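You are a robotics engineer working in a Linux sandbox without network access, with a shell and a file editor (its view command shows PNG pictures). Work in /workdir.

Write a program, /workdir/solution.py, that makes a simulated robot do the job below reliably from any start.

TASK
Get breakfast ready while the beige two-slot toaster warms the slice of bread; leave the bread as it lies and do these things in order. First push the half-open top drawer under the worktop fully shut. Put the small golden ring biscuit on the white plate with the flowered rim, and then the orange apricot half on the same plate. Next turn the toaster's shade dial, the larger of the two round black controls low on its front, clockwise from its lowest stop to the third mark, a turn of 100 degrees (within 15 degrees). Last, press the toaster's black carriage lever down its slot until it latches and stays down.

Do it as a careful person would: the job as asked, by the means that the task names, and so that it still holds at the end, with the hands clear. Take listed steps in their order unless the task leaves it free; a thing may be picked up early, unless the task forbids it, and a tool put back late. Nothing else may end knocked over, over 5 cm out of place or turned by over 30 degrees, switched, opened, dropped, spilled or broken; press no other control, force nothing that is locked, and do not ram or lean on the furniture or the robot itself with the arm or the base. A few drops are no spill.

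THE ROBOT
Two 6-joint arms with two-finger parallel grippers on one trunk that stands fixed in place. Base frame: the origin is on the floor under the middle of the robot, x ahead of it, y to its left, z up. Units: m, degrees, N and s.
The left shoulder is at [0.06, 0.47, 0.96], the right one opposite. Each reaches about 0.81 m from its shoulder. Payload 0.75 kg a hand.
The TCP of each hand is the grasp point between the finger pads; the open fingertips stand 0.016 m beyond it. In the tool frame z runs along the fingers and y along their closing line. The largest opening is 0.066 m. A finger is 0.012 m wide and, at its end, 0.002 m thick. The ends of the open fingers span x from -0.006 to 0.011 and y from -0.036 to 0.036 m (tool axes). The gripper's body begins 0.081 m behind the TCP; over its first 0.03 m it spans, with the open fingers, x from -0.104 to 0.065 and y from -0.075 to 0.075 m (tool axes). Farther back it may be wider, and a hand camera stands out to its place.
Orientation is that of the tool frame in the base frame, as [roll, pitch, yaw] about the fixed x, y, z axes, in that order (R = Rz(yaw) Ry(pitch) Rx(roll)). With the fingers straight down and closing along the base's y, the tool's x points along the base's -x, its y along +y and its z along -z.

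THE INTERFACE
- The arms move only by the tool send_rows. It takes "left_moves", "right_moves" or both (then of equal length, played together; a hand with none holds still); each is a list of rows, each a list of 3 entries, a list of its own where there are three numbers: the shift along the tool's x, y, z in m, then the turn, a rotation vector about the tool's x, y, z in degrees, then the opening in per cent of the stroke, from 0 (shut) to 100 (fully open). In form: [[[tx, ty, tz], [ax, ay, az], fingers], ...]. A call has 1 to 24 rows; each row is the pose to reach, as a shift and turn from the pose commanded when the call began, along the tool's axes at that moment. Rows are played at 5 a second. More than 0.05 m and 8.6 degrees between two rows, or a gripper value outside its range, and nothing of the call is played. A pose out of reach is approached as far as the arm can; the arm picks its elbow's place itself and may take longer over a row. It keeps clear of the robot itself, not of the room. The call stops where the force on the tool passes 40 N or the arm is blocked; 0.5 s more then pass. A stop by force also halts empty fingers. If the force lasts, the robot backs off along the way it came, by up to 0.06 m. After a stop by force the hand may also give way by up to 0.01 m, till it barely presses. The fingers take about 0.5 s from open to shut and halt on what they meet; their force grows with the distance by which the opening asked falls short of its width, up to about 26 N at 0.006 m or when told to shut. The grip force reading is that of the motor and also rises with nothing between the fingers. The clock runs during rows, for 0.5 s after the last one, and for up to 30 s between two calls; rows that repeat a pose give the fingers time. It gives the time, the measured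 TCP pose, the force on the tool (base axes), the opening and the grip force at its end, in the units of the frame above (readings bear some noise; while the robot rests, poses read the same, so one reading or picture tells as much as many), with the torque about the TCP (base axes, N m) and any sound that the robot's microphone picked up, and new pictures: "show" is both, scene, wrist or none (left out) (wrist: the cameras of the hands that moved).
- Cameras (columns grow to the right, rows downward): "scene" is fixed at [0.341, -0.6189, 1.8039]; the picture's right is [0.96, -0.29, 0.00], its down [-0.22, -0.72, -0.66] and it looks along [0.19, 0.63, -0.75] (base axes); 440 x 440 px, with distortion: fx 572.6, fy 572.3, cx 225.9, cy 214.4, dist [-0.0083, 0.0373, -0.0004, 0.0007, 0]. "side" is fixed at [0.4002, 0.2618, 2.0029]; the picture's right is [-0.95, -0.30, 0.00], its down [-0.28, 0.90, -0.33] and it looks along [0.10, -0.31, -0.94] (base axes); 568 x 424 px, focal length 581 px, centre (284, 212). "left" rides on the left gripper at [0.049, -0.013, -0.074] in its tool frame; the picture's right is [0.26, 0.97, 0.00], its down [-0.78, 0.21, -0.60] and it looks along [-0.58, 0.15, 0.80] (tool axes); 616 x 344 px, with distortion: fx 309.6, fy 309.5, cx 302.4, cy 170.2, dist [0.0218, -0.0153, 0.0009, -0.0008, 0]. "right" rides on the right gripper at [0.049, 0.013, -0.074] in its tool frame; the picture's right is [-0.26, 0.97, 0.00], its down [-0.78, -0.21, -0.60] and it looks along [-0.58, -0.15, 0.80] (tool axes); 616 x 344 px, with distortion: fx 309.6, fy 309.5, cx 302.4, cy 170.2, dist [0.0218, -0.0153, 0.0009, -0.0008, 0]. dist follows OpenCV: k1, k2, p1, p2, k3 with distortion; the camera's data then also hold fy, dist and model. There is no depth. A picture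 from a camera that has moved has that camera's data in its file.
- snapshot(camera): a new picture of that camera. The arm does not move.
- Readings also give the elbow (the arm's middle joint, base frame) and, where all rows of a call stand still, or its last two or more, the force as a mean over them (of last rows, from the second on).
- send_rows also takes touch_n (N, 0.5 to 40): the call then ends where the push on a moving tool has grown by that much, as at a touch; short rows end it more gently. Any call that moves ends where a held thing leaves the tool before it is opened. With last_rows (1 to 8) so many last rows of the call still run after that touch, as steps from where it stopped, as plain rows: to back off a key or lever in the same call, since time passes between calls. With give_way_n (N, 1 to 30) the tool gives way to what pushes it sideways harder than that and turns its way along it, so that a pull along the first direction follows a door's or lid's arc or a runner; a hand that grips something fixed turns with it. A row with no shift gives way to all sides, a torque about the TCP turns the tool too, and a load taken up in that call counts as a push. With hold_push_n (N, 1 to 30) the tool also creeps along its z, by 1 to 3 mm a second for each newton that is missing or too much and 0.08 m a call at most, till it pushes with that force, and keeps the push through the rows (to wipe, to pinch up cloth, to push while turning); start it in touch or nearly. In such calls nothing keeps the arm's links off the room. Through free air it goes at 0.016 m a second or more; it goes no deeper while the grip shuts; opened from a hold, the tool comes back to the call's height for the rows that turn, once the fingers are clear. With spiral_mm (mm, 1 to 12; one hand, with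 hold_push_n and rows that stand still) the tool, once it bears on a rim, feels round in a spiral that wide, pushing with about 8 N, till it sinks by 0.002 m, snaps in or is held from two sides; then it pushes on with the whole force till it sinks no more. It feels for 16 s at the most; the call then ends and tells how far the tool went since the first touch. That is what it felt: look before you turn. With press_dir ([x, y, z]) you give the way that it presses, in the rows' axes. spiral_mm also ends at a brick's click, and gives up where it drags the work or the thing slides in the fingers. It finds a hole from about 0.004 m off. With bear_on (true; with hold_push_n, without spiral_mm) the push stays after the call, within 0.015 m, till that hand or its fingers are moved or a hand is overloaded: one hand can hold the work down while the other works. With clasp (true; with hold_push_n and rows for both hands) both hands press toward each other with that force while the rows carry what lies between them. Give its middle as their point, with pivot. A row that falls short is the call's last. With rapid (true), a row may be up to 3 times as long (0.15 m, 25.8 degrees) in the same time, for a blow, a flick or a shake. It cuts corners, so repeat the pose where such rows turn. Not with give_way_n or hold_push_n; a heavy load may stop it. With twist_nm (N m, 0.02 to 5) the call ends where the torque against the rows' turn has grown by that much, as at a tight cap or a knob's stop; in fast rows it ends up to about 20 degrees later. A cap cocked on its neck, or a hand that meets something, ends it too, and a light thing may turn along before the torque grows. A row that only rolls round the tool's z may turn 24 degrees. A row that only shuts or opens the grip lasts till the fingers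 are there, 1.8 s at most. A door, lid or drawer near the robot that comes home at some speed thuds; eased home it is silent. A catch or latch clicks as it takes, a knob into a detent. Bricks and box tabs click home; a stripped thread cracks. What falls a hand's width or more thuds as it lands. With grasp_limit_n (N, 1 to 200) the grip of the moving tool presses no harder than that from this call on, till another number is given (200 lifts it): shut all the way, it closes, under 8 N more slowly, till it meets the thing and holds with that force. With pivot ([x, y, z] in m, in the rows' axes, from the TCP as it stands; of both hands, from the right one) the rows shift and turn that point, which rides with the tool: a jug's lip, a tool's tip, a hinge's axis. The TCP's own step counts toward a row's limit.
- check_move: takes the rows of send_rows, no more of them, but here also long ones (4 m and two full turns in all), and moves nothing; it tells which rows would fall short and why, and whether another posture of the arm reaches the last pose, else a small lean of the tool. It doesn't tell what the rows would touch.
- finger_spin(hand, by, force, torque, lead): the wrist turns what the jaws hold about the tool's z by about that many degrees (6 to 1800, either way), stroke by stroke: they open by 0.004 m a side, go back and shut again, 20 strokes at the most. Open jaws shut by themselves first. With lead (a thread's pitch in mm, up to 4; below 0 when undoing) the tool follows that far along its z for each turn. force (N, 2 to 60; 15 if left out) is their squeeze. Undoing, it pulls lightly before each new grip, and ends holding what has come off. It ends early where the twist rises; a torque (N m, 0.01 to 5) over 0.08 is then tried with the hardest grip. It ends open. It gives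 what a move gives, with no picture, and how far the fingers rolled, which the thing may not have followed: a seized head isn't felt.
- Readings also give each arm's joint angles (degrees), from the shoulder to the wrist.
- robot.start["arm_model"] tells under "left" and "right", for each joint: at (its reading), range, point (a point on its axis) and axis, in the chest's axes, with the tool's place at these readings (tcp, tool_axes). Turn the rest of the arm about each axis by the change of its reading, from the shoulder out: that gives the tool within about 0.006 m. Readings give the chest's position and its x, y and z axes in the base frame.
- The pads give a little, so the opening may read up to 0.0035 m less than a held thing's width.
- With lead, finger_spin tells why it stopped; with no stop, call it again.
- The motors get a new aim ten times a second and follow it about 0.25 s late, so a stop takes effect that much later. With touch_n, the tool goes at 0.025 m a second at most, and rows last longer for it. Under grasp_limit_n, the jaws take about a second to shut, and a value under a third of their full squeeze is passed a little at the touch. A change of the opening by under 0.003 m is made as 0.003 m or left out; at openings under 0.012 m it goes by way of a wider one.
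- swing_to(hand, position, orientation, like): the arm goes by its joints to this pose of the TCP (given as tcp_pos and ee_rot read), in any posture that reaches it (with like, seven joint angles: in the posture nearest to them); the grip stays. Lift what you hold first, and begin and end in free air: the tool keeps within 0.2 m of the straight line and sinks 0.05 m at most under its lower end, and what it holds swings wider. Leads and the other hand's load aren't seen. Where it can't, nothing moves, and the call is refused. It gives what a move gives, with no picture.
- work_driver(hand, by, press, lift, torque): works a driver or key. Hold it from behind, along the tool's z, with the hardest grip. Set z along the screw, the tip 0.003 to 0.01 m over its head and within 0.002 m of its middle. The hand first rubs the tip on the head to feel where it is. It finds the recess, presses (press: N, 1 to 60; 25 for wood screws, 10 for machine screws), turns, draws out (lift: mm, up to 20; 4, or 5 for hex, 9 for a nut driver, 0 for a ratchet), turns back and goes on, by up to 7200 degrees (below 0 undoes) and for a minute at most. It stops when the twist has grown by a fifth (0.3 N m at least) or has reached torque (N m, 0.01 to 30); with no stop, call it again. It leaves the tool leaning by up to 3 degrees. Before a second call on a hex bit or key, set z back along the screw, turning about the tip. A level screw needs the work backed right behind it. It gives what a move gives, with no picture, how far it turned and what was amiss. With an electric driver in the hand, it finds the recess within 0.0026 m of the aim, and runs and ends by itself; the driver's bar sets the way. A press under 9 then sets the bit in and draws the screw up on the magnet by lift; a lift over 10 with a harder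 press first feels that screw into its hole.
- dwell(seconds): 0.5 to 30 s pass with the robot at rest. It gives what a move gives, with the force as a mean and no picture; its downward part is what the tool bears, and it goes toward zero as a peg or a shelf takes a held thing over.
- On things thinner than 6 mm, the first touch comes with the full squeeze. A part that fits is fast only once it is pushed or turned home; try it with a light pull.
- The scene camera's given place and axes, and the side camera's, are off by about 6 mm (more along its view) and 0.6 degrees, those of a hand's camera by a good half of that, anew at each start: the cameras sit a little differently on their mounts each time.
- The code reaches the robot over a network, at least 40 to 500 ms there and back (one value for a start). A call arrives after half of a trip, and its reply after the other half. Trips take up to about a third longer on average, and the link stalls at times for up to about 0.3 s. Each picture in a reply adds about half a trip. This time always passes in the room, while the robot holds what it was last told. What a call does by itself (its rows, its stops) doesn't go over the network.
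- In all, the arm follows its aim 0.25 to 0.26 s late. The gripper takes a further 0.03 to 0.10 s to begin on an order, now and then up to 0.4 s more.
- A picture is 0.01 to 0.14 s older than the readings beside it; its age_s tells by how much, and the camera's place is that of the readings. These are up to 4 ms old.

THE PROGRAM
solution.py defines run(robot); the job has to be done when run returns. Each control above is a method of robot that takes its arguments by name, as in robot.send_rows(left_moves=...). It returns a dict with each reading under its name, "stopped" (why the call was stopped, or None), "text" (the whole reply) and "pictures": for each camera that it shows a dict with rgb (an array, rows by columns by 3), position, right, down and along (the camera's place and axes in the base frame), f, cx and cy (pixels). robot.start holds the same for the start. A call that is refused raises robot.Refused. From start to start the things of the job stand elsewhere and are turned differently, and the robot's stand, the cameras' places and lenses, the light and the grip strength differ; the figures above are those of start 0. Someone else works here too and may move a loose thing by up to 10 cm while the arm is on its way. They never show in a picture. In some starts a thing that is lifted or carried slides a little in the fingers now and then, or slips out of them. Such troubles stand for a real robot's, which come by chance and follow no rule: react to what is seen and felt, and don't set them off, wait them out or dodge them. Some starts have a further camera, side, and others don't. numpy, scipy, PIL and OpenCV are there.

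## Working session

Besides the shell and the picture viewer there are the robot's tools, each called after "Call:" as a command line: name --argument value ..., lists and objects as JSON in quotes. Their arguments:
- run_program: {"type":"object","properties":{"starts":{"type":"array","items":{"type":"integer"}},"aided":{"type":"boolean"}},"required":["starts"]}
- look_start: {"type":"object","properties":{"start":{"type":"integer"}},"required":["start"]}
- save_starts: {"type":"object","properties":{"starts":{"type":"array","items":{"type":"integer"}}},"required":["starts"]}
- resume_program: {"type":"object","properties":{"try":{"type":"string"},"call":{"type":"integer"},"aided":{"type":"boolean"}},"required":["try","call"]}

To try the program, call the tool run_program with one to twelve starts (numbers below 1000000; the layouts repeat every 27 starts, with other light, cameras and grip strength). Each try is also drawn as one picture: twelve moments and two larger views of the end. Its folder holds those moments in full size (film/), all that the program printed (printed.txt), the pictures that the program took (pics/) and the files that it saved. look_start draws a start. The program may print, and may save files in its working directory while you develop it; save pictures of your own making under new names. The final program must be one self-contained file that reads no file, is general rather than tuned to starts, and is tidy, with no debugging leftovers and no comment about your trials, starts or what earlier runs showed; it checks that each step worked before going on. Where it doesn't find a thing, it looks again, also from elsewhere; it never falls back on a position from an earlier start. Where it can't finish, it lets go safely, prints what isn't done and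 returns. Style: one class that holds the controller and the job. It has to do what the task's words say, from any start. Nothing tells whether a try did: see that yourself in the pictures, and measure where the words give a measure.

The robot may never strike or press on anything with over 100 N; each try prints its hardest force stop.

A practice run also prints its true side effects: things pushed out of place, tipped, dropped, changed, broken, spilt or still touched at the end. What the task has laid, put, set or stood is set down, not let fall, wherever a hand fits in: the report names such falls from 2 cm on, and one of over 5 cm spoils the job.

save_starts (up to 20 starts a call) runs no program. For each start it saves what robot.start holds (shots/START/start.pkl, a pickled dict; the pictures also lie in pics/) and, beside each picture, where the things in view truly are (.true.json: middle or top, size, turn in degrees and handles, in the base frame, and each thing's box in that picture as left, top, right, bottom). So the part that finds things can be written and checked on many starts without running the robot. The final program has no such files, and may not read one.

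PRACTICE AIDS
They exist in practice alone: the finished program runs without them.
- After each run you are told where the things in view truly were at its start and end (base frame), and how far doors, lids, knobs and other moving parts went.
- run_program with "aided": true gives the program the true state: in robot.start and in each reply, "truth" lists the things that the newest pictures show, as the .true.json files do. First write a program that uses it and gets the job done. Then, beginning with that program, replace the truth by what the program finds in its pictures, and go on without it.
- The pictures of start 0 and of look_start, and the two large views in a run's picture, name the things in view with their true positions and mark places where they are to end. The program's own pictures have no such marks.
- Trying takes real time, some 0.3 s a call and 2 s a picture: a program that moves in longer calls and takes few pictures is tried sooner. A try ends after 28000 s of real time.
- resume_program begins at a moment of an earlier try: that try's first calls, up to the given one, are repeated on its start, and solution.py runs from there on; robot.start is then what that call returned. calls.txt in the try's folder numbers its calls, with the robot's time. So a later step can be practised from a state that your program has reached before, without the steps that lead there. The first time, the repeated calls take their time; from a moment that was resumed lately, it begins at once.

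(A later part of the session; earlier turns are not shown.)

```bash
cd /workdir; cmp solution.py dev/final_36.py && echo same; md5sum solution.py; wc solution.py; ls dev/src; ls runs | tail -5
```

```text
same
482de4a289f9c2ab9afc298fd725dccb  solution.py
 1190  7068 60477 solution.py
a_head.py
b_find.py
c_job.py
037_start762143
037_start83357
037_start94469
038_start4211
038_start72245
```

```bash
cd /workdir; sed -n 1,520p solution.py
```

```text
"""Breakfast: shut the drawer, plate the biscuit and the apricot, set the dial, press the lever.

The joint readings and the hand cameras' mounts are a little off, so each arm first calibrates
itself from pictures of the room. Things are then found roughly with the fixed cameras and
exactly with the camera of the hand that is to touch them. Lengths are in m, angles in degrees.
"""
from itertools import chain, islice, permutations, product
from types import SimpleNamespace as Record

import cv2
import numpy as np
from numpy.linalg import norm
from scipy.optimize import least_squares
from scipy.spatial.transform import Rotation

# The arms.
JOINTS = [0, 1, 3, 4, 5, 6]  # the readings that belong to real joints
REACH = 0.601  # from the shoulder to the wrist's centre
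WRIST = 0.2  # from the wrist's centre to the TCP
STRIDE = 0.007  # of a push
# How far each joint rests from its aim after it has moved up, and after it has moved down.
LAGS = np.array([[-0.12, 0.3, -0.1, -0.2, -0.15, -0.2], [0.15, 2.75, 0.95, 0.2, 0.45, 0.2]])
# Spread of the unknowns: six joint offsets, the camera's shift (mm) and the camera's turn.
SPREAD = np.array([1.3, 0.4, 0.4, 3, 1.5, 3.5, 3.5, 3.5, 3.5, 0.25, 0.25, 0.25])

# The hand, in tool axes.
STROKE = 0.066
TIP = np.array([0.0079, 0.0, 0.016])  # the fingertips' corner on the camera's side
# Points along a finger's edges, with y counted from its pad, and corners of the gripper's body.
FINGER = np.vstack([np.linspace((end, 0, 0.016), (root, flare, -0.05), 8)[1:]
                    for end, root in ((0.0079, 0.027), (-0.005, -0.025)) for flare in (0, 0.029)])
BODY = np.array([(0.066, 0.023, -0.072), (0.02, 0.075, -0.081), (-0.104, 0.021, -0.096)])
GENTLE, FIRM = 4, 15  # N, the grips for food and for the dial

# Free poses of the left hand, mirrored for the right: x, y, z, heading, tilt, roll.
PARK = (0.30, 0.47, 1.15, 0, 5, 0)
SURVEY = [(0.33, 0.56, 1.10, -25, 15, 0), (0.36, 0.44, 1.05, -10, 20, 35),
          (0.34, 0.32, 1.00, -10, 5, -25), (0.36, 0.20, 0.97, 0, 15, 0),
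          (0.40, 0.12, 1.08, 10, 10, 0), (0.46, 0.20, 1.12, -15, 25, -35),
          (0.48, 0.32, 1.06, -25, 30, 20), (0.42, 0.42, 1.16, -15, 20, 0)]

# The kitchen.
TOP, THICKNESS = 0.91, 0.04  # of the worktop
FRONT_DEPTH = 0.02  # the TCP gets this far under the worktop only when the drawer is shut
UP = np.array([0.0, 0.0, 1.0])
AHEAD = np.array([1.0, 0.0, 0.0])
PLATE_RADIUS, PLATE_WELL, PLATE_RIM, PLATE_FLOOR = 0.10, 0.063, 0.021, 0.005
PLATE_PROFILE = [PLATE_WELL, PLATE_RADIUS, 0.115, 0.12], [PLATE_FLOOR, PLATE_RIM, PLATE_RIM, 0]
BISCUIT, APRICOT = 'ring biscuit', 'apricot half'
MIDDLE = {BISCUIT: 0.005, APRICOT: 0.0085}  # how high their middles lie
LEAST_WIDTH = 0.024  # a grip that shuts farther holds neither
RELEASE = 0.056  # an opening that frees either
# Ways to take a food, the easy one first: the opening, the hand's greatest swerve, the least
# clearance, and the least clearance at its rough place that is worth a closer look.
GRIPS = [Record(opening=STROKE, swerve=30, gap=0.004, hope=0),
         Record(opening=RELEASE, swerve=80, gap=-0.003, hope=-0.03)]
SHADE = 100  # the dial's turn from its lowest stop
DIAL_WIDTH = 0.022
# How far the dial's mark and the lever's paddle stand before the dial's middle, the button behind.
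MARK_LEAD, PADDLE_LEAD, BUTTON_SETBACK = 0.0085, 0.012, 0.003


def turn(vector):
    """Rotation matrix of a rotation vector."""
    return cv2.Rodrigues(np.radians(np.asarray(vector, float)))[0]


def turn_vector(matrix):
    return Rotation.from_matrix(matrix).as_rotvec(degrees=True)


def hand_axes(heading, tilt, roll=0):
    """Tool axes with the fingers tilted from straight down toward a heading, camera below."""
    return turn([0, 0, heading]) @ turn([0, 180 - tilt, 0]) @ turn([0, 0, roll])


def unit(v):
    return v / norm(v, axis=-1, keepdims=True)


def bearing(v):
    return np.degrees(np.arctan2(v[1], v[0]))


def toward(heading):
    return turn([0, 0, heading]) @ AHEAD


def apart(a, b):
    """Level distance between two places."""
    return norm((a - b)[..., :2], axis=-1)


def crossing(places, rays):
    """The point nearest to all these rays, and by how much each misses it."""
    across = np.eye(3) - np.einsum('ni,nj->nij', rays, rays)
    point = np.linalg.lstsq(across.sum(0), np.einsum('nij,nj->i', across, places), rcond=None)[0]
    return point, norm(np.einsum('nij,nj->ni', across, point - places), axis=1)


class Breakfast:
    """The controller of both arms and the job. A step that can't be done raises RuntimeError."""

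    def __init__(self, robot):
        self.robot = robot
        self.state = robot.start
        self.arms = self.left, self.right = self.new_arm('left', 1), self.new_arm('right', -1)
        self.fixed_cameras = [n for n in robot.start['pictures'] if n not in ('left', 'right')]
        self.edge = self.plate = self.toaster = self.toaster_arm = None
        self.clicks = 0  # how many have been heard
        self.taken = []  # where other food lies, from the plate's middle

    # ---- Arm model

    def new_arm(self, name, side):
        model = self.state['arm_model'][name]
        chest = np.array(self.state['chest position'])
        points = np.array(model['point'])[JOINTS] + chest
        arm = Record(name=name, side=side, points=points, shoulder=points[1],
                     at=np.array(model['at'])[JOINTS], axes=unit(np.array(model['axis'])[JOINTS]),
                     tcp=np.array(model['tcp']) + chest,
                     tool=Rotation.from_matrix(np.transpose(model['tool_axes'])).as_matrix(),
                     errors=np.zeros(12), base=np.zeros(3), lags=LAGS, opening=STROKE, free=True,
                     parked=True, load=None, stop=None)
        arm.aim = self.joints(arm)
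        place, axes, _ = self.forward(arm, arm.aim)
        view = self.new_view(self.state['pictures'][name])
        arm.mount = axes.T @ (view.place - place), axes.T @ view.axes
        return arm

    def arms_near(self, place):
        """Both arms, the one nearer to this place first."""
        return sorted(self.arms, key=lambda arm: apart(arm.shoulder, place))

    def joints(self, arm):
        """The joint readings, refined by the finer reading of the TCP."""
        q = np.array(self.state[arm.name + '_joint angles'])[JOINTS]
        place, _, jacobian = self.forward(arm, q)
        miss = self.state[arm.name + '_tcp_pos'] - place
        return q + np.degrees(np.linalg.pinv(jacobian[:3]) @ miss)

    @staticmethod
    def forward(arm, q):
        """TCP, tool axes and Jacobian at these joint angles."""
        spin, shift, axes, points = np.eye(3), np.zeros(3), [], []
        for axis, point, angle in zip(arm.axes, arm.points, q - arm.at):
            axes.append(spin @ axis)
            points.append(spin @ point + shift)
            spin = spin @ turn(axis * angle)
            shift = points[-1] - spin @ point
        place = spin @ arm.tcp + shift
        return place, spin @ arm.tool, np.hstack([np.cross(axes, place - points), axes]).T

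    def inverse(self, arm, place, axes, q):
        """The joint angles near q that give this pose."""
        for _ in range(100):
            now, now_axes, jacobian = self.forward(arm, q)
            miss = np.r_[place - now, np.radians(turn_vector(axes @ now_axes.T))]
            if np.abs(miss).max() < 2e-5:
                return q
            step = np.linalg.solve(jacobian.T @ jacobian + 1e-6 * np.eye(6), jacobian.T @ miss)
            q = q + np.degrees(step * min(1, 0.25 / np.abs(step).max()))
        raise RuntimeError(f'the {arm.name} arm cannot reach {np.round(place, 2)}')

    @staticmethod
    def excess(arm, place, axes):
        """The way by which this pose lies beyond the arm's reach."""
        stretch = place - WRIST * axes[:, 2] - arm.shoulder - arm.base
        return unit(stretch) * max(0, norm(stretch) - REACH)

    def solve(self, arm, place, axes, q):
        """The joint readings near q at which the tool truly has this pose, drawn into reach."""
        place = place - self.excess(arm, place, axes) - arm.base
        return self.inverse(arm, place, axes, q + arm.errors[:6]) - arm.errors[:6]

    def pose(self, arm):
        """Where the tool truly is."""
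        place, axes, _ = self.forward(arm, self.joints(arm) + arm.errors[:6])
        return place + arm.base, axes

    # ---- Motion

    def swing(self, arm, place, axes):
        """A long move through free air, by the joints, with the wrist unflipped."""
        waist = arm.axes[0, 2] * bearing(place - arm.shoulder)
        q = (self.solve(arm, place, axes, np.array([waist, 10, 80, 0, 40, 0])) + 180) % 360 - 180
        if abs(q[3]) > 90:
            q[3:] = q[3] - 180 * np.sign(q[3]), -q[4], q[5] - 180 * np.sign(q[5])
        q, arm.parked = self.solve(arm, place, axes, q), False
        if not self.insist(arm, lambda: self.aim_at(arm, q)):
            self.steady(arm)
            raise RuntimeError(f'the {arm.name} arm met something on its way')

    def aim_at(self, arm, q):
        """Sends the joints to this aim. False if the robot stopped on the way."""
        place, axes, _ = self.forward(arm, q)
        try:
            reply = self.robot.swing_to(
                hand=arm.name, position=place.tolist(), like=np.insert(q, 2, 0).tolist(),
                orientation=Rotation.from_matrix(axes).as_euler('xyz', degrees=True).tolist())
        except self.robot.Refused:
            return self.play(arm, [q])
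        arm.aim = q
        return self.went_well(arm, reply)

    def went_well(self, arm, reply):
        """Takes in the reply to a move. False if the robot stopped on the way."""
        self.state, arm.stop = reply, reply['stopped']
        self.clicks += 'click' in reply.get('heard', '')
        if arm.stop:
            arm.aim = self.joints(arm)
        return not arm.stop

    def station(self, arm, pose):
        x, y, z, heading, tilt, roll = pose
        self.swing(arm, np.array([x, arm.side * y, z]),
                   hand_axes(arm.side * heading, tilt, arm.side * roll))

    def steady(self, arm):
        """Sets the aim at which the arm stays where it is and bears on nothing."""
        stop = arm.stop
        for _ in range(3):
            if self.aim_at(arm, self.joints(arm) - [0.4, 0.6] @ arm.lags):
                break
        arm.stop = stop

    def insist(self, arm, move):
        """Repeats a move that is stopped by force, for as long as it gains ground.

        Near full stretch, the joints' friction alone can read as enough force for a stop.
        """
        idle = 0
        for _ in range(16):
            before = self.pose(arm)[0]
            if move():
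                return True
            idle += norm(self.pose(arm)[0] - before) < 0.004
            if idle > 2 or 'passed its limit' not in arm.stop:
                break
        return False

    def play(self, arm, aims, **options):
        """Sends joint aims as rows. False if the robot stopped on the way."""
        steps = []
        for last, aim in zip([arm.aim] + aims, aims):
            (a, a_axes, _), (b, b_axes, _) = self.forward(arm, last), self.forward(arm, aim)
            count = max(norm(b - a) / 0.04, norm(turn_vector(a_axes.T @ b_axes)) / 7)
            steps += list(np.linspace(last, aim, int(count) + 2)[1:])
        for first in range(0, len(steps), 24):
            origin, frame, _ = self.forward(arm, arm.aim)
            rows = []
            for arm.aim in steps[first:first + 24]:
                place, axes, _ = self.forward(arm, arm.aim)
                shift, spin = (place - origin) @ frame, turn_vector(frame.T @ axes)
                rows.append([shift.tolist(), spin.tolist(), min(100, 100 * arm.opening / STROKE)])
            reply = self.robot.send_rows(**{arm.name + '_moves': rows}, **options)
            if not self.went_well(arm, reply):
                self.steady(arm)
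                return False
        return True

    def follow(self, arm, poses, touching=False):
        """Leads the tool through these poses, aiming beyond each joint's lag.

        A move that ends in free air corrects the lags by what it misses its end.
        """
        q = rest = self.joints(arm)
        lag, way, aims = np.clip(q - arm.aim, arm.lags[0] - 0.3, arm.lags[1] + 0.3), np.zeros(6), []
        for place, axes in poses:
            q = self.solve(arm, place, axes, q)
            moving = np.abs(q - rest) > 0.1
            way, rest = np.where(moving, np.sign(q - rest), way), np.where(moving, q, rest)
            lag = np.where(moving, np.where(way > 0, *arm.lags), lag)
            aims.append(q - lag)
        if not self.play(arm, aims + aims[-1:]):
            return False
        if not touching:
            miss = np.clip(self.joints(arm) - q, -0.6, 0.6)
            arm.lags = np.clip(arm.lags + 0.2 * np.abs(way) * miss, LAGS - 0.7, LAGS + 0.7)
        return True

    def glide(self, arm, place, axes=None, step=0.02, touching=False):
        """A straight move, which goes on along its line after a stop. False if it falls short."""
        start, start_axes = self.pose(arm)
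        spin = np.zeros(3) if axes is None else turn_vector(axes @ start_axes.T)
        count = max(norm(place - start) / step, norm(spin) / 6)
        line = [(start + share * (place - start), turn(share * spin) @ start_axes)
                for share in np.linspace(0, 1, int(count) + 2)]

        def move():
            nearest = np.argmin([norm(point - self.pose(arm)[0]) for point, _ in line])
            return self.follow(arm, line[nearest + 1:] or line[-1:], touching)

        return self.insist(arm, move) or norm(place - self.pose(arm)[0]) < 0.008

    def shift(self, arm, way, step=0.02):
        return self.glide(arm, self.pose(arm)[0] + way, step=step)

    def press(self, arm, way, patience):
        """Pushes along a way in short strides, keeping to its line.

        It ends at a click, or when so many strides near the way's end have brought it no farther.
        """
        (start, axes), clicks, stops = self.pose(arm), self.clicks, 0
        length, way, gone = norm(way), unit(way), [0] * (patience + 1)
        for _ in range(int(3 * length / STRIDE)):
            q = self.joints(arm)
            ahead = self.solve(arm, start + (gone[-1] + STRIDE) * way, axes, q)
            stops += not self.play(arm, [arm.aim + ahead - q])
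            gone.append((self.pose(arm)[0] - start) @ way)
            stalled = gone[-1] > 0.7 * length and gone[-1] - gone[-1 - patience] < 0.0015
            if self.clicks > clicks or stalled or stops > 2 * patience or gone[-1] > length:
                return

    def fingers(self, arm, opening, force=FIRM):
        """Opens or shuts the grip with the arm bearing on nothing, and gives the opening."""
        self.steady(arm)
        arm.opening = min(opening, STROKE)
        self.play(arm, [arm.aim], grasp_limit_n=force)
        return self.width(arm)

    def width(self, arm):
        """The opening, once the fingers are at rest."""
        name = arm.name + '_gripper_width'
        for _ in range(12):
            before = self.state[name]
            if abs(before - arm.opening) < 0.002:
                break
            self.play(arm, [arm.aim])
            if abs(self.state[name] - before) < 0.0006:
                break
        return self.state[name]

    def park(self, arm):
        """Draws the hand back from whatever it is at, and out of the cameras' way."""
        if not arm.parked:
            place, axes = self.pose(arm)
            back = -0.08 * toward(bearing(axes[:, 2]))
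            self.shift(arm, back + 0.04 * UP if place[2] > TOP else 2 * back)
            if arm.opening < STROKE:
                self.fingers(arm, STROKE)
            self.station(arm, PARK)
            arm.parked = True

    # ---- Pictures

    @staticmethod
    def new_view(picture):
        """A picture with its camera, and its colours relative to the white things in it."""
        rgb = cv2.GaussianBlur(picture['rgb'].astype(np.float32), (0, 0), 0.7) + 4
        rgb /= np.median(rgb[rgb[..., 2] >= np.percentile(rgb[..., 2], 92)], axis=0)
        axes = np.c_[picture['right'], picture['down'], picture['along']]
        return Record(
            raw=picture['rgb'], red=rgb[..., 0], green=rgb[..., 1] / rgb[..., 0],
            yellow=1 - rgb[..., 2] / rgb[..., 0], free=np.ones(rgb.shape[:2], bool),
            place=np.array(picture['position']), axes=Rotation.from_matrix(axes).as_matrix(),
            lens=np.array([[picture['f'], 0, picture['cx'] - 0.5],
                           [0, picture.get('fy', picture['f']), picture['cy'] - 0.5], [0, 0, 1.0]]),
            warp=np.array(picture.get('dist', np.zeros(5)), float))

    def camera_pose(self, arm, view, errors):
        """Where the hand's camera truly was for a view, given the arm's errors."""
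        place, axes, _ = self.forward(arm, view.joints + errors[:6])
        return (place + arm.base + axes @ (view.mount[0] + errors[6:9] / 1000),
                axes @ view.mount[1] @ turn(errors[9:]))

    def look(self, arm):
        """A new view from the hand's camera, once the arm has settled."""
        self.state = self.robot.dwell(seconds=0.5)
        view = self.snapshot(arm.name)
        view.joints = self.joints(arm)
        place, axes, _ = self.forward(arm, view.joints)
        view.mount = axes.T @ (view.place - place), axes.T @ view.axes
        view.place, view.axes = self.camera_pose(arm, view, arm.errors)
        view.free = view.free & arm.free
        return view

    def look_at(self, arm, target, heading, distance, steepness, tilt, aside=0):
        """A view of a place from this far off and this many degrees above it."""
        axes = hand_axes(heading, tilt)
        camera = target - distance * turn([0, 0, heading]) @ turn([0, steepness, 0]) @ AHEAD
        place = camera + aside * axes[:, 1] - axes @ arm.mount[0]
        if norm(place - self.pose(arm)[0]) < 0.15:
            self.glide(arm, place, axes, step=0.03)
        else:
            self.swing(arm, place, axes)
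        return self.look(arm)

    def snapshot(self, camera):
        return self.new_view(self.robot.snapshot(camera=camera)['pictures'][camera])

    @staticmethod
    def sights(view, pixels):
        """Directions of these pixels in the camera's own axes."""
        pixels = np.reshape(pixels, (-1, 1, 2)).astype(float)
        flat = cv2.undistortPoints(pixels, view.lens, view.warp)[:, 0]
        return unit(np.c_[flat, np.ones(len(flat))])

    def rays(self, view, pixels):
        return self.sights(view, pixels) @ view.axes.T

    def on_plane(self, view, pixels, point, normal=UP):
        rays = self.rays(view, pixels)
        return view.place + rays * ((point - view.place) @ normal / (rays @ normal))[:, None]

    @staticmethod
    def project(view, points):
        """Pixels of these points; far outside the picture for points beside or behind it."""
        local = (points - view.place) @ view.axes
        flat = local[..., :2] / np.maximum(local[..., 2:], 1e-6)
        radius2 = np.minimum((flat ** 2).sum(-1, keepdims=True), 1.6)
        flat *= 1 + radius2 * (view.warp[0] + radius2 * view.warp[1])
        return np.clip(flat * np.diag(view.lens)[:2] + view.lens[:2, 2], -1e4, 1e4)

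    def sample(self, view, image, points):
        """The image's values at these points; NaN where they are not in sight."""
        pixels = self.project(view, points).astype(np.float32)
        image = np.where(view.free, image, np.nan).astype(np.float32)
        values = cv2.remap(image, pixels.reshape(len(pixels), -1, 2), None, cv2.INTER_LINEAR,
                           borderValue=np.nan)
        return values.reshape(points.shape[:-1])

    # ---- Calibration

    def survey(self, arm, poses, variant=0):
        """Views from these free poses, shifted a little for each variant."""
        views = []
        for pose in poses:
            self.station(arm, np.add(pose, variant * np.array([-0.02, 0.02, 0.02, 5, 4, 8])))
            views.append(self.look(arm))
        self.station(arm, PARK)
        arm.parked = True
        arm.views += views
        return views

    def calibrate(self, arm):
        """Surveys the room and fits the arm's errors so that all its views agree."""
        arm.views = [self.look(arm)]
        for variant in range(3):
            self.survey(arm, SURVEY, variant)
            if self.fit_errors(arm, arm.views):
                return
        raise RuntimeError(f'the {arm.name} arm could not be calibrated')

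    def align(self):
        """Turns and shifts each arm's frame so that both have the worktop's edge in one place."""
        edges = [self.edge_in(self.placed(arm, arm.views), arm.shoulder[1]) for arm in self.arms]
        self.edge = np.mean([x for x, _, _ in edges])
        for arm, (x, skew, rise) in zip(self.arms, edges):
            arm.errors[0] += skew * arm.axes[0, 2]
            arm.base = np.array([self.edge - x, 0, -rise])
            self.placed(arm, arm.views)

    def placed(self, arm, views):
        """The views, with their cameras put where the arm's errors say."""
        for view in views:
            view.place, view.axes = self.camera_pose(arm, view, arm.errors)
            view.free = arm.free
        return views

    def fit_errors(self, arm, views):
        """Fits arm.errors to matched features and to the fingertips; True if the fit is sound."""
        brightest = np.max([view.raw.max(axis=2) for view in views], axis=0)
        mounted = Record(**{**vars(views[0]), 'place': arm.mount[0], 'axes': arm.mount[1]})
        arm.free = self.between_fingers(mounted, brightest)
        first, second, sights_1, sights_2 = self.match(views, arm.free)
        corners = TIP + [[0, -0.0335, 0], [0, 0.0335, 0]]
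        corner_sights = self.fingertips(mounted, brightest, corners)
        focal = views[0].lens[0, 0]

        def gaps(errors):
            """By how many pixels the two rays of each match miss each other."""
            places, axes = map(np.array, zip(*(self.camera_pose(arm, v, errors) for v in views)))
            base = places[second] - places[first]
            ray_1 = np.einsum('nij,nj->ni', axes[first], sights_1)
            ray_2 = np.einsum('nij,nj->ni', axes[second], sights_2)
            normal_1, normal_2 = np.cross(base, ray_1), np.cross(base, ray_2)
            return focal * (normal_1 * ray_2).sum(1) / norm(np.c_[normal_1, normal_2], axis=1)

        def misfit(errors, scale):
            camera, axes = arm.mount[0] + errors[6:9] / 1000, arm.mount[1] @ turn(errors[9:])
            tips, gap = unit(corners - camera) @ axes, gaps(errors) / scale
            return np.r_[weights * gap / (1 + gap ** 2) ** 0.35,
                         focal * (tips - corner_sights).ravel() / 0.3, errors / SPREAD]

        pair = first * len(views) + second
        weights, errors = np.minimum(1, np.sqrt(12 / np.bincount(pair)[pair])), np.zeros(12)
        for scale in (16, 6, 2, 0.6):
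            errors = least_squares(misfit, errors, x_scale=SPREAD, args=(scale,)).x
        arm.errors = errors
        fitting = np.abs(gaps(errors)) < 1
        return fitting.sum() >= 150 and fitting.mean() > 0.6

    def match(self, views, free):
        """Features seen in two views: both views' numbers and the feature's direction in each."""
        sift, features = cv2.SIFT_create(contrastThreshold=0.015), []
        free = cv2.erode(free.astype(np.uint8), np.ones((5, 5)))
        for number, view in enumerate(views):
            grey = cv2.GaussianBlur(cv2.cvtColor(view.raw, cv2.COLOR_RGB2GRAY), (0, 0), 0.6)
            keys, looks = sift.detectAndCompute(grey, free)
            if len(keys) >= 12:
                features.append((number, self.sights(view, np.array([k.pt for k in keys]) - 0.25),
                                 np.sqrt(looks / looks.sum(axis=1, keepdims=True))))
        found = []
        for n, (first, sights_1, looks_1) in enumerate(features):
            for second, sights_2, looks_2 in features[n + 1:]:
                pairs = [(sights_1[best.queryIdx], sights_2[best.trainIdx])
                         for best, other in cv2.BFMatcher().knnMatch(looks_1, looks_2, k=2)
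                         if best.distance < 0.75 * other.distance]
                if len(pairs) < 12:
                    continue
                a, b = np.swapaxes(pairs, 0, 1)
                _, agree = cv2.findEssentialMat(a[:, :2] / a[:, 2:], b[:, :2] / b[:, 2:], np.eye(3),
                                                cv2.RANSAC, 0.999, 1 / views[0].lens[0, 0])
                if agree is not None and agree.sum() >= 12:
                    found += [(first, second, *pairs[k]) for k in np.flatnonzero(agree)]
        if not found:
            raise RuntimeError('the hand camera shows nothing to calibrate by')
        return map(np.array, zip(*found))
```

```bash
cd /workdir; sed -n 520,870p solution.py
```

```text
    def between_fingers(self, mounted, brightest):
        """The pixels that the open fingers, dark in every view, leave free."""
        near = np.zeros(brightest.shape, np.uint8)
        finger = np.vstack([TIP, FINGER, 1.2 * FINGER - 0.2 * TIP]) + [0, STROKE / 2, 0]
        for points in (finger, finger * [1, -1, 1]):
            hull = cv2.convexHull(self.project(mounted, points).astype(np.int32))
            cv2.fillConvexPoly(near, hull, 1)
        dark = cv2.GaussianBlur(brightest, (0, 0), 1) < 0.55 * np.percentile(brightest, 85)
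        return cv2.dilate(cv2.dilate(near, np.ones((61, 61))) & dark, np.ones((7, 7))) == 0

    def fingertips(self, mounted, brightest, corners):
        """Directions of the fingertips' corners."""
        pixels = []
        for corner in corners:
            outward = np.array([1, -0.9 * np.sign(corner[1]), 0.3]) / 1000
            guess, beyond = self.project(mounted, np.array([corner, corner + outward]))
            patch = cv2.getRectSubPix(brightest.astype(np.float32), (101, 101), tuple(guess))
            patch = cv2.resize(patch, None, fx=4, fy=4, interpolation=cv2.INTER_CUBIC)
            dark = (patch < np.percentile(patch, [2, 75]).mean()).astype(np.uint8)
            _, labels, stats, _ = cv2.connectedComponentsWithStats(dark)
            finger = np.argwhere(labels == 1 + stats[1:, cv2.CC_STAT_AREA].argmax())[:, ::-1]
            finger = (finger + 0.5) / 4 - 50.5 + guess
            lead = finger @ unit(beyond - guess)
            pixels.append(finger[lead > lead.max() - 1].mean(axis=0))
        return self.sights(mounted, pixels)

    # ---- Finding things in views

    def foods(self, view):
        """The bite-sized golden things that are wholly in sight, the brightest first."""
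        golden = (1 - view.green < 0.68 * view.yellow) & (view.red > 0.2) & view.free
        golden = np.where(golden, view.yellow, 0)
        peak = cv2.dilate(cv2.blur(golden, (2, 2)), np.ones((15, 15)))
        mask = ((golden > 0.66 * peak) & (peak > 0.48)).astype(np.uint8)
        mask = cv2.morphologyEx(mask, cv2.MORPH_CLOSE, np.ones((3, 3)))
        found = []
        for outline in cv2.findContours(mask, cv2.RETR_EXTERNAL, cv2.CHAIN_APPROX_NONE)[0]:
            if cv2.contourArea(cv2.convexHull(outline)) < 40:
                continue
            spread = outline[:, 0] - outline[:, 0].mean(axis=0)
            half = spread @ np.linalg.eigh(spread.T @ spread)[1][:, 1] > 0
            for parts in ([outline], [outline[half], outline[~half]]):  # two may touch
                foods = [self.food_in(view, mask, cv2.convexHull(part)) for part in parts]
                if all(foods):
                    found += foods
                    break
        return sorted(found, key=lambda food: -food.light)

    def food_in(self, view, mask, hull):
        """The food with this hull, if its size and colour fit and it lies on something white."""
        if self.rays(view, hull)[:, 2].max() > -0.1:
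            return None
        body = cv2.fillConvexPoly(np.zeros_like(mask), hull, 1)
        pixel, flesh = np.argwhere(body).mean(axis=0)[::-1], (body & mask) > 0
        place = self.on_plane(view, pixel, (TOP + 0.007) * UP)[0]
        sight = unit(place - view.place)
        across = unit(np.cross(sight, UP))
        rim = self.on_plane(view, hull, place, sight)
        width, depth = np.ptp(rim @ across), np.ptp(rim @ np.cross(across, sight))
        yellow, light = np.median(view.yellow[flesh]), np.median(view.red[flesh])
        in_sight = cv2.erode(view.free.astype(np.uint8), np.ones((3, 3)), borderValue=0)
        if not (0.026 < width < 0.056 and 0.3 < depth / width < 1.5 and in_sight[body > 0].all()
                and yellow > 0.48 and light > 0.55 and flesh.sum() > 0.45 * body.sum()
                and self.surround(view, body, (view.yellow < 0.45) & (view.red > 0.2)) > 0.4
                and min(apart(place, arm.shoulder) for arm in self.arms) < REACH + WRIST):
            return None
        inside = cv2.distanceTransform(body, cv2.DIST_L2, 3)
        core = np.percentile((view.yellow * view.red)[inside > 0.6 * inside.max()], 20)
        kind = BISCUIT if core < 0.48 else APRICOT  # the ring has its hole there
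        return Record(kind=kind, light=light, pixel=pixel, place=place,
                      on_rim=self.on_plane(view, pixel, (TOP + PLATE_RIM) * UP)[0])

    def food_near(self, view, kind, spot, radius):
        """Where the food nearest to a spot lies on that spot's surface, or None."""
        middle = MIDDLE[kind] * UP
        seen = [self.on_plane(view, food.pixel, spot + middle)[0] - middle
                for food in self.foods(view)]
        return min((place for place in seen if apart(place, spot) < radius),
                   key=lambda place: apart(place, spot), default=None)

    @staticmethod
    def surround(view, body, wanted):
        """The share of wanted pixels round a shape."""
        band = (cv2.dilate(body, np.ones((11, 11))) > cv2.dilate(body, np.ones((7, 7)))) & view.free
        return wanted[band].sum() / max(band.sum(), 1)

    def plate_in(self, view, near, radius):
        """The middle of the plate's rim, which is whiter than the worktop, or None."""
        angles = np.linspace(0, 2 * np.pi, 60, endpoint=False)
        circle = np.c_[np.cos(angles), np.sin(angles), 0 * angles]
        tint = np.where(view.red > 0.3, view.yellow, np.maximum(view.yellow, 0.15))
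        best = np.r_[near[:2], TOP + PLATE_RIM]
        for span, step, margin in ((radius, 0.006, 0.007), (0.008, 0.001, 0.003)):
            shifts = np.arange(-span, span + 1e-6, step)
            middles = best + np.stack(np.meshgrid(shifts, shifts, [0]), axis=-1).reshape(-1, 1, 3)
            inner, outer = (self.sample(view, tint, middles + (PLATE_RADIUS + d) * circle)
                            for d in (-margin, margin))
            steps = np.where(inner < 0.1, np.clip((outer - inner) / 0.06, -1, 1), -0.3)
            seen = np.isfinite(inner + outer)
            scores = np.where(seen, steps, 0).sum(axis=1) / np.maximum(seen.sum(axis=1), 40)
            best = middles[scores.argmax(), 0]
            if span == radius and scores.max() < 0.55:
                return None
        return best

    @staticmethod
    def black_parts(view):
        """What is much darker than the surface round it."""
        surface = cv2.morphologyEx(view.red, cv2.MORPH_CLOSE, np.ones((75, 75)))
        return (view.red < 0.42 * surface).astype(np.uint8)

    def on_beige(self, view, mask):
        """Hull, middle and area of each convex shape in the mask that has beige round it."""
        beige = (view.yellow > 0.15) & (view.green > 0.7) & (view.green < 1.02) & (view.red > 0.2)
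        for outline in cv2.findContours(mask, cv2.RETR_LIST, cv2.CHAIN_APPROX_NONE)[0]:
            hull = cv2.convexHull(outline)
            area = cv2.contourArea(hull)
            if area > 25 and cv2.contourArea(outline) > 0.8 * area:
                body = cv2.fillConvexPoly(np.zeros_like(mask), hull, 1)
                if mask[body > 0].mean() > 0.75 and self.surround(view, body, beige) > 0.65:
                    yield hull, np.argwhere(body).mean(axis=0)[::-1], body.sum()

    def knobs_in(self, view):
        """Round black things on beige, each with its ray and its width as an angle."""
        knobs = []
        for hull, pixel, area in self.on_beige(view, self.black_parts(view)):
            ray = self.rays(view, pixel)[0]
            rim = norm(self.rays(view, hull) - ray, axis=1)
            if rim.min() > 0.62 * rim.max():
                width = 2 * np.sqrt(area / np.pi * (ray @ view.axes[:, 2]) ** 3) / view.lens[0, 0]
                knobs.append(Record(pixel=pixel, ray=ray, width=width))
        return knobs

    def controls_in(self, view):
        """Rays to the toaster's dial and to the smaller button level beside it, or None."""
        for dial, button in permutations(self.knobs_in(view), 2):
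            distance = DIAL_WIDTH / dial.width
            beside = (button.ray - dial.ray) * distance
            height = view.place[2] + distance * dial.ray[2] - TOP
            if (1.4 < dial.width / button.width < 3.3 and 0.03 < norm(beside) < 0.08
                    and abs(beside[2]) < 0.025 and -0.01 < height < 0.09):
                return dial.ray, button.ray
        return None

    def toaster_in(self, views):
        """The dial's middle and the way into the toaster's front, from several views; or None."""
        seen = [(view.place, *rays) for view in views if (rays := self.controls_in(view))]
        while len(seen) > 1:
            places, to_dial, to_button = np.swapaxes(seen, 0, 1)
            (dial, misses), (button, _) = crossing(places, to_dial), crossing(places, to_button)
            if misses.max() > 0.003:
                del seen[misses.argmax()]
            elif (to_dial @ to_dial.T).min() > np.cos(np.radians(12)):
                break
            else:
                inward = AHEAD
                for _ in range(3):
                    inward = np.cross(button - BUTTON_SETBACK * inward - dial, UP)
                    inward = unit(inward) * np.sign(inward[0])
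                return Record(dial=dial, inward=inward)
        return None

    def on_front(self, view, image, point, lefts, ups):
        """The image laid onto a grid round a point, along the toaster's front; and that grid."""
        left = np.cross(UP, self.toaster.inward)
        grid = point + lefts[None, :, None] * left + ups[:, None, None] * UP
        return self.sample(view, image, grid), grid

    def pointer_in(self, view, knob):
        """Where the dial's white mark points, clockwise from straight up, or None."""
        inward = self.toaster.inward
        middle = self.on_plane(view, knob.pixel, self.toaster.dial, inward)[0] - MARK_LEAD * inward
        steps = np.arange(-0.01, 0.01001, 0.0002)
        face, _ = self.on_front(view, view.red * (1 - view.yellow), middle, -steps, steps)
        right, up = np.meshgrid(steps, steps)
        face = np.where(np.hypot(right, up) < 0.0098, np.nan_to_num(face), 0)
        core = np.where(np.hypot(right, up) < 0.008, face, 0)
        black, white = np.median(face), core.max()
        if white <= 2 * black:
            return None
        _, labels = cv2.connectedComponents((face > (black + white) / 2).astype(np.uint8))
        mark = np.stack([up, right], axis=-1)[labels == labels.flat[core.argmax()]]
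        if len(mark) < 50:
            return None
        along = np.linalg.eigh(np.cov(mark.T))[1][:, 1]
        outward = along @ unit(mark.mean(axis=0))
        return bearing(along * outward) if abs(outward) > 0.9 else None

    def paddle_in(self, view):
        """The middle of the lever's paddle, a black bar with beige all round it, or None."""
        plane = self.toaster.dial - PADDLE_LEAD * self.toaster.inward
        lefts, ups = np.arange(-0.04, 0.09, 0.001), np.arange(0.01, 0.16, 0.001)
        lit, grid = self.on_front(view, view.red * (1 + view.yellow), plane, lefts, ups)
        if np.isfinite(lit).mean() < 0.3:
            return None
        lit /= np.nanpercentile(lit, 60)
        beige = np.nan_to_num(np.interp(lit, [0.2, 0.55], [0, 1]), nan=0.5)
        bar, end = cv2.blur(beige, (31, 9)), cv2.blur(beige, (7, 9))
        sides = [np.roll(bar, shift, axis=0) for shift in (-11, 11)]
        sides += [np.roll(end, shift, axis=1) for shift in (-23, 23)]
        scores = (np.mean(sides, axis=0) + np.min(sides, axis=0)) / 2 - bar
        return grid.reshape(-1, 3)[scores.argmax()] if scores.max() > 0.4 else None

    def edge_in(self, views, y):
        """The worktop's lower front edge: its x at this y, its skew and how much too high it is."""
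        xs, ys = np.arange(0.35, 0.8, 0.001), np.arange(-0.8, 0.8, 0.02)
        grid = np.stack(np.meshgrid(xs, ys, [TOP - THICKNESS]), axis=-1)[:, :, 0]
        points, slants = [], []
        for view in views:
            light = self.sample(view, view.red * (1 - view.yellow), grid).clip(0, 0.6)
            steps = [np.roll(light, -n, 1) - np.roll(light, n, 1) for n in range(1, 9)]
            steps = np.nan_to_num(np.mean(steps, axis=0))
            found = grid[np.arange(len(ys)), steps.argmax(axis=1)][steps.max(axis=1) > 0.2]
            points += list(found)
            slants += list((found - view.place)[:, 0] / (found - view.place)[:, 2])
        if len(points) < 40:
            raise RuntimeError("the worktop's edge is not in sight")
        points = np.array(points)
        terms = np.c_[np.ones(len(points)), points[:, 1] - y, np.negative(slants)]
        fit = np.array([np.median(points[:, 0]), 0, 0])
        for scale in (0.01, 0.003, 0.001):
            fit = least_squares(lambda guess: terms @ guess - points[:, 0], fit,
                                loss='cauchy', f_scale=scale).x
        return fit[0], np.degrees(fit[1]), fit[2]

    def handle_in(self, views, nearest, farthest):
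        """The middle of a bright bar just under the worktop that all views agree on, or None."""
        xs, ys = np.arange(nearest, farthest, 0.003), np.arange(-0.7, 0.7, 0.01)
        zs = np.arange(TOP - 0.16, TOP - 0.07, 0.003)
        grid = np.stack(np.meshgrid(xs, ys, zs, indexing='ij'), axis=-1)
        votes = 0
        for view in views:
            bright = cv2.dilate(view.red, np.ones((3, 3)))
            thin = cv2.morphologyEx(bright, cv2.MORPH_TOPHAT, np.ones((21, 21)))
            vote = np.interp(self.sample(view, thin, grid), [0, 0.15, 0.25], [-1.2, 0, 0.4])
            votes += np.nan_to_num(vote)
        votes = np.clip(votes, 0, None)
        lengths = votes.sum(axis=1)
        i, k = np.unravel_index(lengths.argmax(), lengths.shape)
        if (votes[i, :, k] > 0.5).sum() < 10:
            return None
        return np.array([xs[i], np.median(ys[votes[i, :, k] > 0.5]), zs[k]])

    def level_near(self, views, place):
        """The worktop's height round a place, at which its specks agree in two views; or None."""
        shifts = np.arange(-0.1, 0.1, 0.001)
        grid = np.r_[place[:2], TOP] + np.stack(np.meshgrid(shifts, shifts, [0]), axis=-1)[:, :, 0]
        off_plate, specks = apart(grid, self.plate) > PLATE_RADIUS + 0.025, []
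        for view in views:
            detail = view.red / cv2.GaussianBlur(view.red, (0, 0), 4) - 1
            bare = (view.yellow < 0.35) & (view.red > 0.35) & (np.abs(detail) < 0.25)
            bare = cv2.erode(bare.astype(np.uint8), np.ones((13, 13)))
            specks.append((view, np.where(bare, np.clip(detail, -0.06, 0.06), np.nan)))
        heights, scores = np.arange(-0.015, 0.0151, 0.0005), []
        for height in heights:
            a, b = (self.sample(view, image, grid + height * UP) for view, image in specks)
            both = np.isfinite(a + b) & off_plate
            scores.append(np.corrcoef(a[both], b[both])[0, 1] if both.sum() > 2000 else 0)
        best = heights[np.argmax(scores)]
        return TOP + best if max(scores) > 0.15 and abs(best) < 0.0085 else None

    # ---- The drawer

    def find_drawer(self):
        """The arm that sees a handle stand out from under the worktop, and that handle."""
        for attempt in range(3):
            for arm in (self.right, self.left):
                views = arm.views if attempt == 0 else self.survey(arm, SURVEY[1:7], attempt)
                handle = self.handle_in(views, self.edge - 0.25, self.edge - 0.015)
                if handle is not None:
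                    return arm, handle
        raise RuntimeError('no open drawer is in sight')

    def shut_drawer(self):
        """Pushes the drawer's front with the shut fingers, just above its handle."""
        arm, handle = self.find_drawer()
        for patience in (2, 3, 4):
            axes = hand_axes(-10 * arm.side, 72)
            place = np.array([handle[0] - 0.02, handle[1], TOP - 0.082])
            self.swing(arm, place - 0.1 * AHEAD + 0.04 * UP, axes)
            self.fingers(arm, 0)
            self.glide(arm, place, axes)
            clicks = self.clicks
            self.press(arm, (self.edge + 0.045 - place[0]) * AHEAD, patience)
            depth = self.pose(arm)[0][0] - self.edge
            self.park(arm)
            home = self.clicks > clicks or depth > FRONT_DEPTH
            views = self.survey(arm, SURVEY[2:6])
            now = self.handle_in(views, handle[0] - 0.02, self.edge + 0.04)
            if now is not None:
                handle = now
            if home and (now is None or now[0] > self.edge - 0.015):
                return
        raise RuntimeError('the drawer does not shut')

    # ---- The food

    def overview(self, kind):
        """Roughly finds the plate and a food, by the fixed cameras or else by the hands'."""
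        def views():
            for camera in self.fixed_cameras:
                yield self.snapshot(camera)
            for variant, arm in product((0, 1), self.arms):
                yield from self.survey(arm, SURVEY[4:], variant)

        plate, foods = None, []
        for view in views():
            found, seen = self.plate_in(view, (self.edge + 0.12) * AHEAD, 0.35), self.foods(view)
            if found is not None:
                plate = found
            if any(food.kind == kind for food in seen):
                foods = seen
            if plate is not None and foods:
                self.plate = plate
                self.taken = [food.place - plate for food in foods if food.kind != kind]
                return next(food for food in foods if food.kind == kind)
        raise RuntimeError(f'the {"plate" if plate is None else kind} is not in sight')

    def plate_sightings(self):
        """Where each fixed camera that can see the plate has it."""
        return {camera: plate for camera in self.fixed_cameras
                if (plate := self.plate_in(self.snapshot(camera), self.plate, 0.15)) is not None}

    def plate_moved(self, sightings):
        """Whether the plate has been moved since these sightings; if so, takes up its new place."""
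        now = self.plate_sightings()
        shifts = [now[camera] - sightings[camera] for camera in now if camera in sightings]
        if not shifts or min(map(norm, shifts)) < 0.01:
            return False
        self.plate = self.plate + shifts[0]
        sightings.update({camera: plate + shifts[0] for camera, plate in sightings.items()})
        return True

    def clearance(self, arm, place, axes, opening):
        """How far the hand keeps from the worktop, the plate's rim and the toaster's controls."""
        in_well = apart(place + axes @ TIP, self.plate) < PLATE_WELL  # the tips may touch there
        finger = FINGER if in_well else np.vstack([TIP, FINGER])
        half = np.vstack([BODY, finger + [0, opening / 2, 0]])
        points = place + np.stack([half, half * [1, -1, 1]], axis=1) @ axes.T
        body, heights, out = points[:len(BODY)], points[..., 2] - TOP, apart(points, self.plate)
        worktop = np.maximum(self.edge - body[..., 0], body[..., 2] - TOP)
        rim = np.maximum(out - PLATE_RADIUS, heights - np.interp(out, *PLATE_PROFILE))
        local = points - self.toaster.dial
        toaster = np.maximum(-local @ self.toaster.inward - np.where(heights > 0.1, 0.025, 0.008),
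                             np.abs(local @ np.cross(UP, self.toaster.inward) - 0.03) - 0.08)
        return min(worktop.min(), rim[out > PLATE_WELL].min(), toaster.min())

    def stance(self, arm, spot, opening, most=30):
        """The hand's best pose with its fingertips down round a spot, and its clearance there."""
        best = Record(merit=-1, gap=-1)
```

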